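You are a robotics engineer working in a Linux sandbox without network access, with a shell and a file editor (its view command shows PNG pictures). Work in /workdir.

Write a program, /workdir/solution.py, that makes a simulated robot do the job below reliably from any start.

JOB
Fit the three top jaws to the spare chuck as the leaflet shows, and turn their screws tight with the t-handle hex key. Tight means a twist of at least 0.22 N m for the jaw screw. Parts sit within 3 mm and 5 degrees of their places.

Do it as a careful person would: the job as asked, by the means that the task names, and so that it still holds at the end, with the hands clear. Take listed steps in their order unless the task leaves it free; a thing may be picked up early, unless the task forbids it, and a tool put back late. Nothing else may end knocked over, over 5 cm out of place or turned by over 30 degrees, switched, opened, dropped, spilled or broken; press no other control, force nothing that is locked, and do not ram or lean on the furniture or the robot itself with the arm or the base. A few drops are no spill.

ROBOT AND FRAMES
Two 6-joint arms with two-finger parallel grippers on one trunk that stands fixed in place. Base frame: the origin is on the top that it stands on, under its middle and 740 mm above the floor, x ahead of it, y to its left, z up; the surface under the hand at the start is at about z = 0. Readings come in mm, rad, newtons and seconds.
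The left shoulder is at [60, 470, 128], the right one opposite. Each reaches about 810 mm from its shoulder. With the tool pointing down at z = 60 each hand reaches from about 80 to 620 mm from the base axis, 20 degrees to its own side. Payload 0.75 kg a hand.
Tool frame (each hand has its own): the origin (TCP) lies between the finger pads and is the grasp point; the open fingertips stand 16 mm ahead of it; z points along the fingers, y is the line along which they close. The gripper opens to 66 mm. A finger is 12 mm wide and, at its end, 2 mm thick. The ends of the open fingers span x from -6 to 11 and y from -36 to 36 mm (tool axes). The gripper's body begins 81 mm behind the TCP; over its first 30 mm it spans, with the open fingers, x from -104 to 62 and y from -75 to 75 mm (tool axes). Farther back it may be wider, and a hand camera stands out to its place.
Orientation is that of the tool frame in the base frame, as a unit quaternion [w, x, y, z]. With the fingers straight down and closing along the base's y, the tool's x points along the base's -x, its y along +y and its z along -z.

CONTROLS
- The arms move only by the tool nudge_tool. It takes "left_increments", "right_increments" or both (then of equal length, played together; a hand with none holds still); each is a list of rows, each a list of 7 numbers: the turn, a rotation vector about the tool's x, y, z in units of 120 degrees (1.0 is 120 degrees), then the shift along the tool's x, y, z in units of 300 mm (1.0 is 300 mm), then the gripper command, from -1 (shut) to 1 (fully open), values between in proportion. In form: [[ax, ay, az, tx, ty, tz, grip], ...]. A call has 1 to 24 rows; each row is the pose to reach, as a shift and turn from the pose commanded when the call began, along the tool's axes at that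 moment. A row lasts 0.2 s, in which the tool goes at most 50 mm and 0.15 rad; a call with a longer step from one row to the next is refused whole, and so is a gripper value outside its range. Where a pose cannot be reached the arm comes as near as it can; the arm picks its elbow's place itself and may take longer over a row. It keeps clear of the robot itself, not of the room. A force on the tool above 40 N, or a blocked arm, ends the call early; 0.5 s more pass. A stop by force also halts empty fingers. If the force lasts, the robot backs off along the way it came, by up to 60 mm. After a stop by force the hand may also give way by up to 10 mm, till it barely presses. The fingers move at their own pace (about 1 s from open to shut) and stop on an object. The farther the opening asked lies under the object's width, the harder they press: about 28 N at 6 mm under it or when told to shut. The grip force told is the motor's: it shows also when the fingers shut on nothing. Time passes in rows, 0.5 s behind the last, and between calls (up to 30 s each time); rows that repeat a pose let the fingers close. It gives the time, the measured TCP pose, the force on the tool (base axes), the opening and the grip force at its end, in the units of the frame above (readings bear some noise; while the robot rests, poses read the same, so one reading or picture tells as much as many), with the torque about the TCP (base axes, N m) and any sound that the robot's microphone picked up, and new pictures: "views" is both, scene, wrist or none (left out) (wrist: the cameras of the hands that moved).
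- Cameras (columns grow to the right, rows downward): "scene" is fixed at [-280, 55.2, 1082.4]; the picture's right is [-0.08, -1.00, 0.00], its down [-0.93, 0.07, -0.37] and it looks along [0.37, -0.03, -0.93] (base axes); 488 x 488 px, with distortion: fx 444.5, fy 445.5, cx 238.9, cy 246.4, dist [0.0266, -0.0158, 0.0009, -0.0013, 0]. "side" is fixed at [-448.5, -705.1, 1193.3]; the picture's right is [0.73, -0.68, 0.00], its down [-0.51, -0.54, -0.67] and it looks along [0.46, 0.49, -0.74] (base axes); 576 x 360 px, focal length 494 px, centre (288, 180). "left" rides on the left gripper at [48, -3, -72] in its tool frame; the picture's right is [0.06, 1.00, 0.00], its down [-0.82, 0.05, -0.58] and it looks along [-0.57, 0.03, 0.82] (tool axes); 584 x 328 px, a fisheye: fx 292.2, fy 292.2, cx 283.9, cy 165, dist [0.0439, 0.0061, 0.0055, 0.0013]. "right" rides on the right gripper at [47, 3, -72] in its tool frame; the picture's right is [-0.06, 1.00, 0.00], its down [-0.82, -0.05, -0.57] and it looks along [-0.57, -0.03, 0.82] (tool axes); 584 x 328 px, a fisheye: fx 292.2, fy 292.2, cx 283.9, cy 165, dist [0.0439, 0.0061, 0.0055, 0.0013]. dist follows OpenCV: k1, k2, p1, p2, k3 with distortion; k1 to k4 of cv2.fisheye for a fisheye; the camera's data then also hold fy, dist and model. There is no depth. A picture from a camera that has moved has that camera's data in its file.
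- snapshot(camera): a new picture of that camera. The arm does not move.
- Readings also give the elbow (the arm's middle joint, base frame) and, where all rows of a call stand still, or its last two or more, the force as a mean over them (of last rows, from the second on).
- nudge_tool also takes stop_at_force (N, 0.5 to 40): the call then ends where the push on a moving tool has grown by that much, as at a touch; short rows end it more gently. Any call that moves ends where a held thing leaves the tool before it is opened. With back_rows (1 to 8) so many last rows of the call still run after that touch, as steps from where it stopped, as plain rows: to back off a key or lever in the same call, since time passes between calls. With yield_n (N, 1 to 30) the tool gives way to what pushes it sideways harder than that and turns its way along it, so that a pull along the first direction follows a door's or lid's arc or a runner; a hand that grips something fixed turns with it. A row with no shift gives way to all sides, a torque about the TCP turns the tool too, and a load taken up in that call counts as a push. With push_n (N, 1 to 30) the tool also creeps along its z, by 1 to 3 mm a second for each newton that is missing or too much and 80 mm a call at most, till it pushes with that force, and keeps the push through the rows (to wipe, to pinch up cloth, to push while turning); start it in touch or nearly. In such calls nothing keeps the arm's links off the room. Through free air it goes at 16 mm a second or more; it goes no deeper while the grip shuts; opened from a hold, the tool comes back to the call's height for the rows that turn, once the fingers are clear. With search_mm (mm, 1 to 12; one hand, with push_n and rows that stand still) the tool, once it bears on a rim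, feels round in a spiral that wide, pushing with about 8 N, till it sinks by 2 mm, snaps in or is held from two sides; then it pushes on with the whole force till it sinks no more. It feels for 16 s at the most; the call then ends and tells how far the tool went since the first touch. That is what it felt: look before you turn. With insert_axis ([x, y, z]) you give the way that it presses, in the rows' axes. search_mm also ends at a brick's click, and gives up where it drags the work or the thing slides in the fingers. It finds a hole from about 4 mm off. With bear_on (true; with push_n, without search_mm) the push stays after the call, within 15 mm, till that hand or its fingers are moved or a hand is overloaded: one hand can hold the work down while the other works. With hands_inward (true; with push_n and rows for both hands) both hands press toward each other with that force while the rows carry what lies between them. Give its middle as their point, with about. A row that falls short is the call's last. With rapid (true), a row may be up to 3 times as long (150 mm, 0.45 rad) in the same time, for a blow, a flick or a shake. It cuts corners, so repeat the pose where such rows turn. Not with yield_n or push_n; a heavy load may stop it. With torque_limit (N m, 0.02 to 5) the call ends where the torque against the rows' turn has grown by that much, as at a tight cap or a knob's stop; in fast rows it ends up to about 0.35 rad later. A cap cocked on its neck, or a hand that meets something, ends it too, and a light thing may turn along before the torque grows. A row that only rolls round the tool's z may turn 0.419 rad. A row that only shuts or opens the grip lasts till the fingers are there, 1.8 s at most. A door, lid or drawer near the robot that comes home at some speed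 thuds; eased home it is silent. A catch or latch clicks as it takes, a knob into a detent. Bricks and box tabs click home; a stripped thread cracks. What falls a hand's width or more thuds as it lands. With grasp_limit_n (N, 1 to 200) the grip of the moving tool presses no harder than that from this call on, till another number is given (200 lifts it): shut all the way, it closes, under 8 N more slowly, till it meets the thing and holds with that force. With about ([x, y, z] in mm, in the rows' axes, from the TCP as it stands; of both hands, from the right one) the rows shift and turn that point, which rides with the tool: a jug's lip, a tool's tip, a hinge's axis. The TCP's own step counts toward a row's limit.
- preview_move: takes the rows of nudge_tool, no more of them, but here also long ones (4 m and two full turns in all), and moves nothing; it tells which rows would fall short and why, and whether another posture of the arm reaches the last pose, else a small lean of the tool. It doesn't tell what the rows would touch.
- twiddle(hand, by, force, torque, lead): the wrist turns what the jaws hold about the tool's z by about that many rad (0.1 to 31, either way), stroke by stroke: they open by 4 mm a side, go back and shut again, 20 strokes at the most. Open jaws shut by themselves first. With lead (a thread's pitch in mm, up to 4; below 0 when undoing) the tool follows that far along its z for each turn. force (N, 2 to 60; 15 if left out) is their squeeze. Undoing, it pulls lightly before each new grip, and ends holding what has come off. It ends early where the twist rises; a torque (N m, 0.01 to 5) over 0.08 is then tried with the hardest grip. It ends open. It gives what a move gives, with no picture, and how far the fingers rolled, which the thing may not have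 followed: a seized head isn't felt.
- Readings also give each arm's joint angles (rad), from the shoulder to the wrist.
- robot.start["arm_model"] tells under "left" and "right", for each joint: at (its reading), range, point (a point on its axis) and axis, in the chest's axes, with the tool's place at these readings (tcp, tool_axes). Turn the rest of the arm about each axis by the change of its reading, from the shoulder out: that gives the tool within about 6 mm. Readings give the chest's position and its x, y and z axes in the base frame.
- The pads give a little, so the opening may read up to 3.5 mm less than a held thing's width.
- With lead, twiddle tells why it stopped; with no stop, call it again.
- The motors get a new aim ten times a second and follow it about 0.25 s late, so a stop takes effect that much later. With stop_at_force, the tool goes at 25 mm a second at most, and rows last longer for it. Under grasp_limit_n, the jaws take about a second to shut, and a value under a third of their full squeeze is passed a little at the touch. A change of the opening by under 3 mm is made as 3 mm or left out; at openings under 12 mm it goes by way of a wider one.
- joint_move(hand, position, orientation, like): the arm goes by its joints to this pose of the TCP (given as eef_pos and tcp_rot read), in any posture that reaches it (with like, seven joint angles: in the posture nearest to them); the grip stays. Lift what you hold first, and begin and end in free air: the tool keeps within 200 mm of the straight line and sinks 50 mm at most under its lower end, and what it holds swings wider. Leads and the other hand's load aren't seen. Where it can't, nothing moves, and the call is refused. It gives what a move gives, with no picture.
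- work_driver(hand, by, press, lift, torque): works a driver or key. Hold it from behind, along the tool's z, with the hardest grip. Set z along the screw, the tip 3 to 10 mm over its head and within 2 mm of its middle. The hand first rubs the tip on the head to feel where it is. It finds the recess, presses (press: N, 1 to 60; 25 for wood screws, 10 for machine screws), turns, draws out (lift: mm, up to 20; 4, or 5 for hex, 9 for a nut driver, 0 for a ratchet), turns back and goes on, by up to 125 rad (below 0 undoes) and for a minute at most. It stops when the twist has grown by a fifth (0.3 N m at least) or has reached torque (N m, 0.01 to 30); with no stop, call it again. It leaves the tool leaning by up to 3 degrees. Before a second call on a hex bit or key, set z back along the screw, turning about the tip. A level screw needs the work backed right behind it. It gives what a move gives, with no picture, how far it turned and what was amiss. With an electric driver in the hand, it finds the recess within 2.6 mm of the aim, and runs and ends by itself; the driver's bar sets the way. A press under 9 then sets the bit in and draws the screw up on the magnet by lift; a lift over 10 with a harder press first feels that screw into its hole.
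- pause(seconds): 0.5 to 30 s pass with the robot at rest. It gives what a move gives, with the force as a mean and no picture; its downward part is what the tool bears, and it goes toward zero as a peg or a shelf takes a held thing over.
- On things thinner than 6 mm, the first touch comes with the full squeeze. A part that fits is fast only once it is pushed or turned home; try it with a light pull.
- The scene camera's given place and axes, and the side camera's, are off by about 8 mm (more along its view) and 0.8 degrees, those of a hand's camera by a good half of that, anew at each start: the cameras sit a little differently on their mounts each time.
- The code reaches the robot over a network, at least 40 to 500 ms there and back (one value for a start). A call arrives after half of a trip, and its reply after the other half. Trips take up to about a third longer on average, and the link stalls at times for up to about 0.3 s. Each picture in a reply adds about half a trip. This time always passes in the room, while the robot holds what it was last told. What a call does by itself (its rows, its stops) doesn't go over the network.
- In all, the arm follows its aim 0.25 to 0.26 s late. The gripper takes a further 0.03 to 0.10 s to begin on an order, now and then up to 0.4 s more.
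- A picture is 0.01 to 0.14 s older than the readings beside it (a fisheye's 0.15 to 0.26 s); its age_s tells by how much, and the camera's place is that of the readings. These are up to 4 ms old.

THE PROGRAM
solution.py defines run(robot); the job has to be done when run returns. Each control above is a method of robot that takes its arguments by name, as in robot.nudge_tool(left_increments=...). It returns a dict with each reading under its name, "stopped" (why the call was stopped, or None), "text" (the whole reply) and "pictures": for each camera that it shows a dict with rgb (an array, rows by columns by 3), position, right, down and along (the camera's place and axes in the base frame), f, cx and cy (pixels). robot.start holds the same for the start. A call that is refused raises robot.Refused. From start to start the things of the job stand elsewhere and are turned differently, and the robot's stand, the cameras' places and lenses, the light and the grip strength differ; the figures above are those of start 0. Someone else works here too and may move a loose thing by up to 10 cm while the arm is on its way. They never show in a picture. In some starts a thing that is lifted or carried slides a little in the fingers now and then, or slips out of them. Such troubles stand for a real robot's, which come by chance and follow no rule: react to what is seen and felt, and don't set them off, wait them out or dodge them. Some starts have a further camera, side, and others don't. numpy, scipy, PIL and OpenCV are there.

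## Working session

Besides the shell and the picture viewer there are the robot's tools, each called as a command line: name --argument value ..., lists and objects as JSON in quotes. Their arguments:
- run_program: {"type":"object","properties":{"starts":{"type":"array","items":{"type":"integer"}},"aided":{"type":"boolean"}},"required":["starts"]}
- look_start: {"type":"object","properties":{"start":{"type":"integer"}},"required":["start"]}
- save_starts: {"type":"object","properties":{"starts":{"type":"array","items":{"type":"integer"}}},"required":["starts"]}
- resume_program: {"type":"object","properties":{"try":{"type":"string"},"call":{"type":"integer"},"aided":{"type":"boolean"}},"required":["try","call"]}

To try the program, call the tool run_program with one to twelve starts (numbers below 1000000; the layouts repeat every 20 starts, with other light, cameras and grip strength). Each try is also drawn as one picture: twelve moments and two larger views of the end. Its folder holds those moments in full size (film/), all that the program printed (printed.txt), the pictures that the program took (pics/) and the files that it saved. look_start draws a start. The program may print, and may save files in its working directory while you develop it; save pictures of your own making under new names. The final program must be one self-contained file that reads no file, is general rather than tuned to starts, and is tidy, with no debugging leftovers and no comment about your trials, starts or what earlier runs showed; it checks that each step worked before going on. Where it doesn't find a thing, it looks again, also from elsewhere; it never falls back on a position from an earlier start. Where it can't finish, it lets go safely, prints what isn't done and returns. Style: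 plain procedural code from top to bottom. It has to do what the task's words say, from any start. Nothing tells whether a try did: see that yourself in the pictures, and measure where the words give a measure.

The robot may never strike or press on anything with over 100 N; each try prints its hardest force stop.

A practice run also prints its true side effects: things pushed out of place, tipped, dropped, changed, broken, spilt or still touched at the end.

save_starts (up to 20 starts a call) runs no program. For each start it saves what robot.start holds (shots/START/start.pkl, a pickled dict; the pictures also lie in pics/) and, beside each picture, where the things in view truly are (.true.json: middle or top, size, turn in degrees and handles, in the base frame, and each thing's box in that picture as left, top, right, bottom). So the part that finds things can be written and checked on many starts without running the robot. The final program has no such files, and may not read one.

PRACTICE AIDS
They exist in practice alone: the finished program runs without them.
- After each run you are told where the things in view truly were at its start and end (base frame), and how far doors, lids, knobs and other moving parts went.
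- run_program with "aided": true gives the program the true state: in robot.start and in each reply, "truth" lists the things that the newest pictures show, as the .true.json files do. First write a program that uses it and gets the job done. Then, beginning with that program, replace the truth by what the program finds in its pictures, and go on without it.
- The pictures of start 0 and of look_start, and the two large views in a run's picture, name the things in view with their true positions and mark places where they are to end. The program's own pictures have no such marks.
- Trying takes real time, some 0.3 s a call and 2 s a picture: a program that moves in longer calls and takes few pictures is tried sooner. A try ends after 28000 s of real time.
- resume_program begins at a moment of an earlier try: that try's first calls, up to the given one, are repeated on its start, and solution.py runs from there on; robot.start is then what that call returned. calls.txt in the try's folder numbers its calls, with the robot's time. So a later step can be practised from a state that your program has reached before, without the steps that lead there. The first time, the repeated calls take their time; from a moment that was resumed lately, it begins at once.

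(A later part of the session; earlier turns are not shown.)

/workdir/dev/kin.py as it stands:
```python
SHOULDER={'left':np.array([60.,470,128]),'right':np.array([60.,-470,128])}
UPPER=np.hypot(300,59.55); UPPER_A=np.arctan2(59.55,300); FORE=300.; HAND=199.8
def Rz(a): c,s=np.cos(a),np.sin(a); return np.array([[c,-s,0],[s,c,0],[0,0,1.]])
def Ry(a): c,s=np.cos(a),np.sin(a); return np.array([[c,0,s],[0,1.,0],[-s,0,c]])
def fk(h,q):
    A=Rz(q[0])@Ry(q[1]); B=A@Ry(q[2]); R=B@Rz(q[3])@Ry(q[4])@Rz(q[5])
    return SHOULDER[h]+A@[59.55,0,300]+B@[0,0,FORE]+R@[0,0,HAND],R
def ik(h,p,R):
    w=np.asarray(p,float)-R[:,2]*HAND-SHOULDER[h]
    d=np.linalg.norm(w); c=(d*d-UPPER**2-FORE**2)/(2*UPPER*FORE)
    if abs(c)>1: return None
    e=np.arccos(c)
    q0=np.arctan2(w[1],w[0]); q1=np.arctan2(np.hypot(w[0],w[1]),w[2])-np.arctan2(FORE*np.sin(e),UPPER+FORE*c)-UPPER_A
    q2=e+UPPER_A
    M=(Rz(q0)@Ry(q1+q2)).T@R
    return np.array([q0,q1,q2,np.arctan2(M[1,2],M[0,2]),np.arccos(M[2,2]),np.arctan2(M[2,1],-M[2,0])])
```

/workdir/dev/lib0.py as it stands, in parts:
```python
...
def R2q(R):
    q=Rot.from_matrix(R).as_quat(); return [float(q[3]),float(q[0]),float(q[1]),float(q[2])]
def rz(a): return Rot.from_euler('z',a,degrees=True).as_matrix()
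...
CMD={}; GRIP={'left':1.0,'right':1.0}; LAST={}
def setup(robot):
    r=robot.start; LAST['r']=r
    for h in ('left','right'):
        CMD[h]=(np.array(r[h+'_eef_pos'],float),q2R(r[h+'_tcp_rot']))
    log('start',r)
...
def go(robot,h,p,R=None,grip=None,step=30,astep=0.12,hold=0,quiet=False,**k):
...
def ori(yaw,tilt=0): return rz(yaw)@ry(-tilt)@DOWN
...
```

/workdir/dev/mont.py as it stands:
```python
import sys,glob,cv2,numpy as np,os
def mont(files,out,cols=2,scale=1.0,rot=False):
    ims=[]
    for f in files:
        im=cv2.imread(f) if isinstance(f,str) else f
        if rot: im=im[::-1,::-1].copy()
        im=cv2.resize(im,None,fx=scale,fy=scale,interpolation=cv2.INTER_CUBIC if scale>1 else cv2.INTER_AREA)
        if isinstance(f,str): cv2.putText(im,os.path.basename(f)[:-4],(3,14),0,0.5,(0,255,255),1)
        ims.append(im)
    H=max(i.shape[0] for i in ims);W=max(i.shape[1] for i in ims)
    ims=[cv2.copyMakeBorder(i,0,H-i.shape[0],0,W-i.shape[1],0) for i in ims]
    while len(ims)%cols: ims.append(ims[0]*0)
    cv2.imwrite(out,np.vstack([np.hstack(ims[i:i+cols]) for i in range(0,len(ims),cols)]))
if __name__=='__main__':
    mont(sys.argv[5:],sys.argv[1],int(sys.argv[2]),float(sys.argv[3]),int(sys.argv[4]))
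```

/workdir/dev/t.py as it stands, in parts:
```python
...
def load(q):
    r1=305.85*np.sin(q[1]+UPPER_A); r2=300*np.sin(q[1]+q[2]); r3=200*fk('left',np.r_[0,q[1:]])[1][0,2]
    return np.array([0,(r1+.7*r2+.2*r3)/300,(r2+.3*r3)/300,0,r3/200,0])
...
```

```bash
cd /workdir && cat > dev/e6.py <<'EOF'
def prev(robot,h,poses):
    p0,R0=CMD[h]; rows=[]
    for p,R in poses:
        t=R0.T@(np.array(p,float)-p0); a=Rot.from_matrix(R0.T@R).as_rotvec()
        rows.append([float(x) for x in (*(a/np.radians(120)),*(t/300),-0.2)])
    try: t=robot.preview_move(**{h+'_increments':rows})['text']
    except robot.Refused as e: t='REF '+str(e)
    TXT.append(t)
    return '.' if 'every row is in reach' in t else 'X'
TXT=[]
def run(robot):
    setup(robot)
    th=robot.start['truth']; th=th['things'] if isinstance(th,dict) else th
    y0=[t for t in th if t['name']=='jaw screw']; y0=max(t['centre'][1] for t in y0)+195
    L='left'
    for h in ('left','right'):
        p,R=CMD[h]; go(robot,h,p+[0,0,max(0,300-p[2])],quiet=True)
    def J(h,p,R):
        robot.joint_move(hand=h,position=[float(x) for x in p],orientation=R2q(R)); CMD[h]=(np.array(p,float),R)
    J('right',[250,-350,240],ori(90)); out=[]
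    for base in (0,-180):
        J(L,[190,230,200],ori(base))
        for t in th:
            if t['name']=='t-nut':
                y=t['yaw']+base; c=np.array(t['centre'])+rz(y)@[10,0,13]
                if np.hypot(*c[:2])<200: out.append(f"{t['centre'][:2]}{base}:"+''.join(prev(robot,L,[(c+[0,0,150],ori(y,k)),(c,ori(y,k))]) for k in (0,10,20,30)))
    print('y0',y0,' '.join(out))
    J(L,[170,y0,200],ori(-180))
    print('A nut',' '.join(''.join(prev(robot,L,[([160-r,y0,150],ori(-180,k)),([160-r,y0,86],ori(-180,k))]) for k in (10,15,20,25,30)) for r in (110,120)),
          'A jaw',''.join(prev(robot,L,[([108,y0,z],ori(-180,k))]) for z in (110,160) for k in (0,10,20)),
          'A keyL',''.join(prev(robot,L,[([130,y0,215],ori(y)),([91,y0,215],ori(y))]) for y in range(-240,101,30)),end=' ')
    J(L,[190,230,200],ori(-90)); J('right',[170,-50,220],ori(90))
    print('A keyR',''.join(prev(robot,'right',[([130,min(y0,30),215],ori(y)),([91,y0,215],ori(y))]) for y in range(-90,241,30)))
    pickle.dump(TXT,open('txt.pkl','wb'))
EOF
cat dev/lib0.py dev/kin.py dev/e6.py > solution.py
```

```text
(no output)
```

run_program --starts '[11,14,6,4,2]' --aided true

```text
start 11: the program ran to its end; ended at 18 s after 56 calls; force stops 0; side effects: none; picture: runs/008_start11/film.png
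truly, at the start (base frame, mm): t-nut middle [32.0, 86.0, 9.0], turned 23.0 degrees; top jaw middle [239.0, 88.0, 20.0], turned 7.0 degrees; t-nut middle [135.0, 244.0, 9.0], turned -15.0 degrees; top jaw middle [176.0, 154.0, 20.0], turned 26.0 degrees; t-nut middle [-5.0, 285.0, 9.0], turned -33.0 degrees; top jaw middle [139.0, 325.0, 20.0], turned -29.0 degrees; jaw screw middle [50.0, -245.0, 21.0], turned -90.0 degrees; jaw screw middle [50.0, -290.0, 21.0], turned -90.0 degrees; jaw screw middle [50.0, -335.0, 21.0], turned -90.0 degrees; leaflet middle [451.0, 41.0, 133.0], turned -102.0 degrees; t-handle hex key middle [180.0, -300.0, 57.0], turned -90.0 degrees
truly, at the end (base frame, mm): t-nut middle [32.0, 86.0, 9.0], turned 23.0 degrees; top jaw middle [239.0, 88.0, 20.0], turned 7.0 degrees; t-nut middle [135.0, 244.0, 9.0], turned -15.0 degrees; top jaw middle [176.0, 154.0, 20.0], turned 26.0 degrees; t-nut middle [-5.0, 285.0, 9.0], turned -33.0 degrees; top jaw middle [139.0, 325.0, 20.0], turned -29.0 degrees; jaw screw middle [50.0, -245.0, 21.0], turned -90.0 degrees; jaw screw middle [50.0, -290.0, 21.0], turned -90.0 degrees; jaw screw middle [50.0, -335.0, 21.0], turned -90.0 degrees; t-handle hex key middle [180.0, -300.0, 57.0], turned -90.0 degrees; leaflet middle [451.0, 41.0, 133.0], turned -102.0 degrees
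y0 -50.0 [32.0, 86.0]0:..XX [32.0, 86.0]-180:XXXX
A nut ..... ....X A jaw ...... A keyL .........XXX A keyR ............

start 14: the program ran to its end; ended at 37 s after 64 calls; force stops 0; side effects: none; picture: runs/008_start14/film.png
truly, at the start (base frame, mm): t-nut middle [0.0, 116.0, 9.0], turned 17.0 degrees; top jaw middle [296.0, 223.0, 20.0], turned -19.0 degrees; t-nut middle [-4.0, 181.0, 9.0], turned -18.0 degrees; top jaw middle [271.0, 322.0, 20.0], turned -27.0 degrees; t-nut middle [10.0, 258.0, 9.0], turned 8.0 degrees; top jaw middle [130.0, 335.0, 20.0], turned 8.0 degrees; jaw screw middle [50.0, -145.0, 21.0], turned -90.0 degrees; jaw screw middle [50.0, -190.0, 21.0], turned -90.0 degrees; jaw screw middle [50.0, -235.0, 21.0], turned -90.0 degrees; t-handle hex key middle [180.0, -200.0, 57.0], turned -90.0 degrees; leaflet middle [387.0, -59.0, 133.0], turned -106.0 degrees
truly, at the end (base frame, mm): t-nut middle [0.0, 116.0, 9.0], turned 17.0 degrees; top jaw middle [296.0, 223.0, 20.0], turned -19.0 degrees; t-nut middle [-4.0, 181.0, 9.0], turned -18.0 degrees; top jaw middle [271.0, 322.0, 20.0], turned -27.0 degrees; t-nut middle [10.0, 258.0, 9.0], turned 8.0 degrees; top jaw middle [130.0, 335.0, 20.0], turned 8.0 degrees; jaw screw middle [50.0, -145.0, 21.0], turned -90.0 degrees; jaw screw middle [50.0, -190.0, 21.0], turned -90.0 degrees; jaw screw middle [50.0, -235.0, 21.0], turned -90.0 degrees; t-handle hex key middle [180.0, -200.0, 57.0], turned -90.0 degrees; leaflet middle [387.0, -59.0, 133.0], turned -106.0 degrees
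y0 50.0 [0.0, 116.0]0:.... [-4.0, 181.0]0:.... [0.0, 116.0]-180:.... [-4.0, 181.0]-180:....
A nut ..... XX.XX A jaw ...... A keyL .........XXX A keyR X...........

start 6: the program ran to its end; ended at 17 s after 64 calls; force stops 0; side effects: none; picture: runs/008_start6/film.png
truly, at the start (base frame, mm): t-nut middle [101.0, 152.0, 9.0], turned -14.0 degrees; top jaw middle [222.0, 207.0, 20.0], turned 5.0 degrees; t-nut middle [6.0, 123.0, 9.0], turned 33.0 degrees; top jaw middle [104.0, 213.0, 20.0], turned -3.0 degrees; t-nut middle [32.0, 288.0, 9.0], turned 29.0 degrees; top jaw middle [150.0, 297.0, 20.0], turned 31.0 degrees; jaw screw middle [50.0, -195.0, 21.0], turned -90.0 degrees; jaw screw middle [50.0, -240.0, 21.0], turned -90.0 degrees; jaw screw middle [50.0, -285.0, 21.0], turned -90.0 degrees; leaflet middle [393.0, -113.0, 133.0], turned -91.0 degrees; t-handle hex key middle [180.0, -250.0, 57.0], turned -90.0 degrees
truly, at the end (base frame, mm): t-nut middle [101.0, 152.0, 9.0], turned -14.0 degrees; top jaw middle [222.0, 207.0, 20.0], turned 5.0 degrees; t-nut middle [6.0, 123.0, 9.0], turned 33.0 degrees; top jaw middle [104.0, 213.0, 20.0], turned -3.0 degrees; t-nut middle [32.0, 288.0, 9.0], turned 29.0 degrees; top jaw middle [150.0, 297.0, 20.0], turned 31.0 degrees; jaw screw middle [50.0, -195.0, 21.0], turned -90.0 degrees; jaw screw middle [50.0, -240.0, 21.0], turned -90.0 degrees; jaw screw middle [50.0, -285.0, 21.0], turned -90.0 degrees; t-handle hex key middle [180.0, -250.0, 57.0], turned -90.0 degrees; leaflet middle [393.0, -113.0, 133.0], turned -91.0 degrees
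y0 0.0 [101.0, 152.0]0:.... [6.0, 123.0]0:.... [101.0, 152.0]-180:.... [6.0, 123.0]-180:....
A nut XX... XXX.. A jaw ...... A keyL .........XXX A keyR ............

start 4: the program ran to its end; ended at 33 s after 64 calls; force stops 0; side effects: none; picture: runs/008_start4/film.png
truly, at the start (base frame, mm): t-nut middle [127.0, 248.0, 9.0], turned -18.0 degrees; top jaw middle [243.0, 125.0, 20.0], turned -21.0 degrees; t-nut middle [11.0, 133.0, 9.0], turned -11.0 degrees; top jaw middle [208.0, 254.0, 20.0], turned -4.0 degrees; t-nut middle [13.0, 191.0, 9.0], turned -14.0 degrees; top jaw middle [211.0, 198.0, 20.0], turned 13.0 degrees; jaw screw middle [50.0, -195.0, 21.0], turned -90.0 degrees; jaw screw middle [50.0, -240.0, 21.0], turned -90.0 degrees; jaw screw middle [50.0, -285.0, 21.0], turned -90.0 degrees; leaflet middle [441.0, -109.0, 133.0], turned -95.0 degrees; t-handle hex key middle [180.0, -250.0, 57.0], turned -90.0 degrees
truly, at the end (base frame, mm): t-nut middle [127.0, 248.0, 9.0], turned -18.0 degrees; top jaw middle [243.0, 125.0, 20.0], turned -21.0 degrees; t-nut middle [11.0, 133.0, 9.0], turned -11.0 degrees; top jaw middle [208.0, 254.0, 20.0], turned -4.0 degrees; t-nut middle [13.0, 191.0, 9.0], turned -14.0 degrees; top jaw middle [211.0, 198.0, 20.0], turned 13.0 degrees; jaw screw middle [50.0, -195.0, 21.0], turned -90.0 degrees; jaw screw middle [50.0, -240.0, 21.0], turned -90.0 degrees; jaw screw middle [50.0, -285.0, 21.0], turned -90.0 degrees; t-handle hex key middle [180.0, -250.0, 57.0], turned -90.0 degrees; leaflet middle [441.0, -109.0, 133.0], turned -95.0 degrees
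y0 0.0 [11.0, 133.0]0:.... [13.0, 191.0]0:.... [11.0, 133.0]-180:.... [13.0, 191.0]-180:....
A nut XX... XXX.. A jaw ...... A keyL .........XXX A keyR ............

start 2: the program ran to its end; ended at 36 s after 56 calls; force stops 0; side effects: none; picture: runs/008_start2/film.png
truly, at the start (base frame, mm): t-nut middle [-1.0, 161.0, 9.0], turned -19.0 degrees; top jaw middle [284.0, 209.0, 20.0], turned 35.0 degrees; t-nut middle [60.0, 316.0, 9.0], turned 5.0 degrees; top jaw middle [217.0, 333.0, 20.0], turned 31.0 degrees; t-nut middle [56.0, 275.0, 9.0], turned 28.0 degrees; top jaw middle [207.0, 467.0, 20.0], turned 1.0 degrees; jaw screw middle [50.0, -95.0, 21.0], turned -90.0 degrees; jaw screw middle [50.0, -140.0, 21.0], turned -90.0 degrees; jaw screw middle [50.0, -185.0, 21.0], turned -90.0 degrees; t-handle hex key middle [180.0, -150.0, 57.0], turned -90.0 degrees
truly, at the end (base frame, mm): t-nut middle [-1.0, 161.0, 9.0], turned -19.0 degrees; top jaw middle [284.0, 209.0, 20.0], turned 35.0 degrees; t-nut middle [60.0, 316.0, 9.0], turned 5.0 degrees; top jaw middle [217.0, 333.0, 20.0], turned 31.0 degrees; t-nut middle [56.0, 275.0, 9.0], turned 28.0 degrees; top jaw middle [207.0, 467.0, 20.0], turned 1.0 degrees; jaw screw middle [50.0, -95.0, 21.0], turned -90.0 degrees; jaw screw middle [50.0, -140.0, 21.0], turned -90.0 degrees; jaw screw middle [50.0, -185.0, 21.0], turned -90.0 degrees; t-handle hex key middle [180.0, -150.0, 57.0], turned -90.0 degrees; leaflet middle [465.0, 13.0, 133.0], turned -100.0 degrees
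y0 100.0 [-1.0, 161.0]0:.... [-1.0, 161.0]-180:....
A nut ..... ..... A jaw ...... A keyL .........XXX A keyR XXXXXXXXXXXX
```

```bash
cd /workdir && python3 - <<'EOF'
import pickle
for n in (11,14,6):
    T=pickle.load(open(f'runs/008_start{n}/txt.pkl','rb'))
    bad=[(i,t) for i,t in enumerate(T) if 'every row' not in t]
    for i,t in bad[:7:1]: print(n,i,t[:330].replace('\n',' | '))
EOF
python3 dev/mont.py v/b.png 4 0.8 0 shots/{11,14,6,4,0,1,5,9}/pics/000_side.png
```

```text
11 2 left hand would fall short: row 2 (row 2: the arm would meet the robot's body; short by 37.0 mm and 0.0 rad; no clear posture reaches the last pose from here; it does with the tool turned by [-0.227, 0.105, -0.07] rad about the base axes)
11 3 left hand would fall short: row 2 (row 2: the arm would meet the robot's body; short by 56.0 mm and 0.0 rad; no clear posture reaches the last pose from here; it does with the tool turned by [-0.436, 0.209, -0.192] rad about the base axes)
11 4 left hand would fall short: row 2 (row 2: the arm would meet the robot's body; short by 36.0 mm and 0.0 rad; no clear posture reaches the last pose from here; it does with the tool turned by [-0.489, -0.209, 0.0] rad about the base axes)
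11 5 left hand would fall short: row 2 (row 2: the arm would meet the robot's body; short by 30.0 mm and 0.0 rad; no clear posture reaches the last pose from here; it does with the tool turned by [-0.471, -0.209, 0.087] rad about the base axes)
11 6 left hand would fall short: row 2 (row 2: the arm would meet the robot's body; short by 30.0 mm and 0.0 rad; no clear posture reaches the last pose from here; it does with the tool turned by [-0.227, -0.105, 0.087] rad about the base axes)
11 7 left hand would fall short: row 2 (row 2: the arm would meet the robot's body; short by 41.0 mm and 0.0 rad; no clear posture reaches the last pose from here; it does with the tool turned by [-0.07, -0.227, 0.087] rad about the base axes)
11 17 left hand would fall short: row 2 (row 2: the arm would meet the robot's body; short by 17.0 mm and 0.0 rad; no clear posture reaches the last pose from here)
14 21 left hand would fall short: row 2 (row 2: the arm would meet the robot's body; short by 6.0 mm and 0.0 rad; no clear posture reaches the last pose from here; it does with the tool turned by [-0.175, -0.192, 0.035] rad about the base axes)
14 22 left hand would fall short: row 2 (row 2: the arm would meet the robot's body; short by 4.0 mm and 0.0 rad; no clear posture reaches the last pose from here; it does with the tool turned by [-0.175, -0.192, 0.052] rad about the base axes)
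14 24 left hand would fall short: row 2 (row 2: the arm would meet the robot's body; short by 8.0 mm and 0.0 rad; another posture of the arm reaches the last pose)
14 25 left hand would fall short: row 2 (row 2: the arm would meet the robot's body; short by 21.0 mm and 0.0 rad; no clear posture reaches the last pose from here; it does with the tool turned by [-0.157, -0.192, 0.087] rad about the base axes)
14 41 left hand would fall short: row 1, 2 (row 1: joint 6 at its end (1 is at the shoulder); short by 20.0 mm and 1.344 rad; another posture of the arm reaches the last pose)
14 42 left hand would fall short: row 1, 2 (row 1: joint 6 at its end (1 is at the shoulder); short by 15.0 mm and 0.803 rad; another posture of the arm reaches the last pose)
14 43 left hand would fall short: row 1, 2 (row 1: joint 6 at its end (1 is at the shoulder); short by 6.0 mm and 0.262 rad; another posture of the arm reaches the last pose)
6 16 left hand would fall short: row 2 (row 2: the arm would meet the robot's body; short by 65.0 mm and 0.0 rad; no clear posture reaches the last pose from here; it does with the tool turned by [-0.175, 0.192, 0.035] rad about the base axes)
6 17 left hand would fall short: row 2 (row 2: the arm would meet the robot's body; short by 30.0 mm and 0.0 rad; no clear posture reaches the last pose from here; it does with the tool turned by [-0.175, 0.192, 0.052] rad about the base axes)
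6 21 left hand would fall short: row 1, 2 (row 1: the arm would meet the robot's body; short by 13.0 mm and 0.017 rad; no clear posture reaches the last pose from here; it does with the tool turned by [0.0, 0.262, 0.0] rad about the base axes)
6 22 left hand would fall short: row 2 (row 2: the arm would meet the robot's body; short by 60.0 mm and 0.0 rad; no clear posture reaches the last pose from here; it does with the tool turned by [-0.175, 0.192, 0.052] rad about the base axes)
6 23 left hand would fall short: row 2 (row 2: the arm would meet the robot's body; short by 22.0 mm and 0.0 rad; no clear posture reaches the last pose from here; it does with the tool turned by [-0.175, 0.192, 0.07] rad about the base axes)
6 41 left hand would fall short: row 1, 2 (row 1: joint 6 at its end (1 is at the shoulder); short by 20.0 mm and 1.326 rad; another posture of the arm reaches the last pose)
6 42 left hand would fall short: row 1, 2 (row 1: joint 6 at its end (1 is at the shoulder); short by 13.0 mm and 0.768 rad; another posture of the arm reaches the last pose)
```

View /workdir/v/b.png

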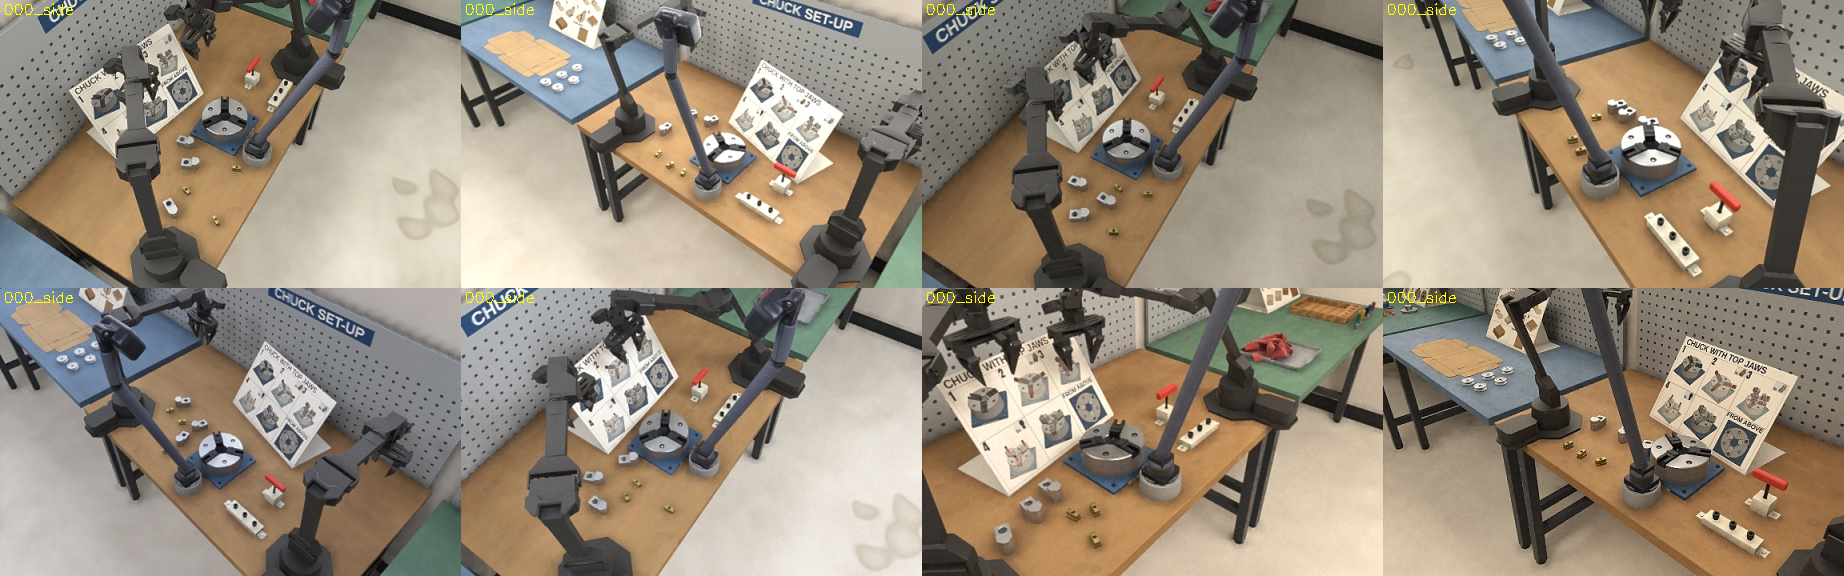

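```bash
cd /workdir && python3 - <<'EOF'
import pickle,numpy as np
r=pickle.load(open('shots/0/start.pkl','rb'))
for h in('left','right'):
    m=r['arm_model'][h]
    print(h,m.keys())
    for j in m['joints']: print('  ',j)
print({k:v for k,v in r['pictures']['left'].items() if k!='rgb'})
print(set(str([ (j['range']) for j in pickle.load(open(f'shots/{n}/start.pkl','rb'))['arm_model']['left']['joints']]) for n in range(20)))
print(np.ptp([pickle.load(open(f'shots/{n}/start.pkl','rb'))['arm_model']['left']['joints'][0]['point'] for n in range(20)],axis=0))
EOF
```

```text
left dict_keys(['at', 'range', 'point', 'axis', 'slides', 'tcp', 'tool_axes'])Traceback (most recent call last):
  File "<stdin>", line 6, in <module>
KeyError: 'joints'
```

```bash
cd /workdir && python3 - <<'EOF'
import pickle,numpy as np
r=pickle.load(open('shots/0/start.pkl','rb'))
for h in('left','right'):
    m=r['arm_model'][h]
    print(h,m['range'],m['axis'],m['at'])
print({k:v for k,v in r['pictures']['left'].items() if k!='rgb'})
print(set(str(pickle.load(open(f'shots/{n}/start.pkl','rb'))['arm_model']['left']['range']) for n in range(20)))
print(np.ptp([pickle.load(open(f'shots/{n}/start.pkl','rb'))['arm_model']['left']['point'][0] for n in range(20)],axis=0))
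EOF
```

```text
left [[-3.05433, 3.05433], [-1.81514, 1.22173], [0.0, 0.0], [0.03491, 3.10669], [-3.05433, 3.05433], [-1.8326, 2.19911], [-3.05433, 3.05433]] [[0.0, 0.0, -1.0], [0.2427, 0.9701, 0.0], [0.0, 0.0, 0.0], [0.2427, 0.9701, 0.0], [-0.9682, 0.2422, -0.0631], [0.2426, 0.9701, 0.0009], [0.0107, -0.0036, 0.9999]] [0.24504, 0.01449, 0.0, 1.4933, -0.00087, 1.64515, 0.24208]
right [[-3.05433, 3.05433], [-1.81514, 1.22173], [0.0, 0.0], [0.03491, 3.10669], [-3.05433, 3.05433], [-1.8326, 2.19911], [-3.05433, 3.05433]] [[0.0, 0.0, 1.0], [-0.0012, 1.0, 0.0], [0.0, 0.0, 0.0], [-0.0012, 1.0, 0.0], [0.9959, 0.0012, -0.0908], [-0.0012, 1.0, 0.0003], [-0.0113, 0.0003, -0.9999]] [0.00122, -0.06702, 0.0, 1.72875, 0.00035, 1.49121, 0.00192]
{'position': array([363.9, 380. , 317.4]), 'right': array([-0.0588,  0.9982,  0.0053]), 'down': array([0.8228, 0.0454, 0.5666]), 'along': array([ 0.5654,  0.0377, -0.824 ]), 'f': 292.2, 'cx': 283.9, 'cy': 165.0, 'fy': 292.2, 'dist': array([0.0439, 0.0061, 0.0055, 0.0013]), 'model': 'fisheye', 'age_s': 0.228}
{'[[-3.05433, 3.05433], [-1.81514, 1.22173], [0.0, 0.0], [0.03491, 3.10669], [-3.05433, 3.05433], [-1.8326, 2.19911], [-3.05433, 3.05433]]'}
[0. 0. 0.]
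```

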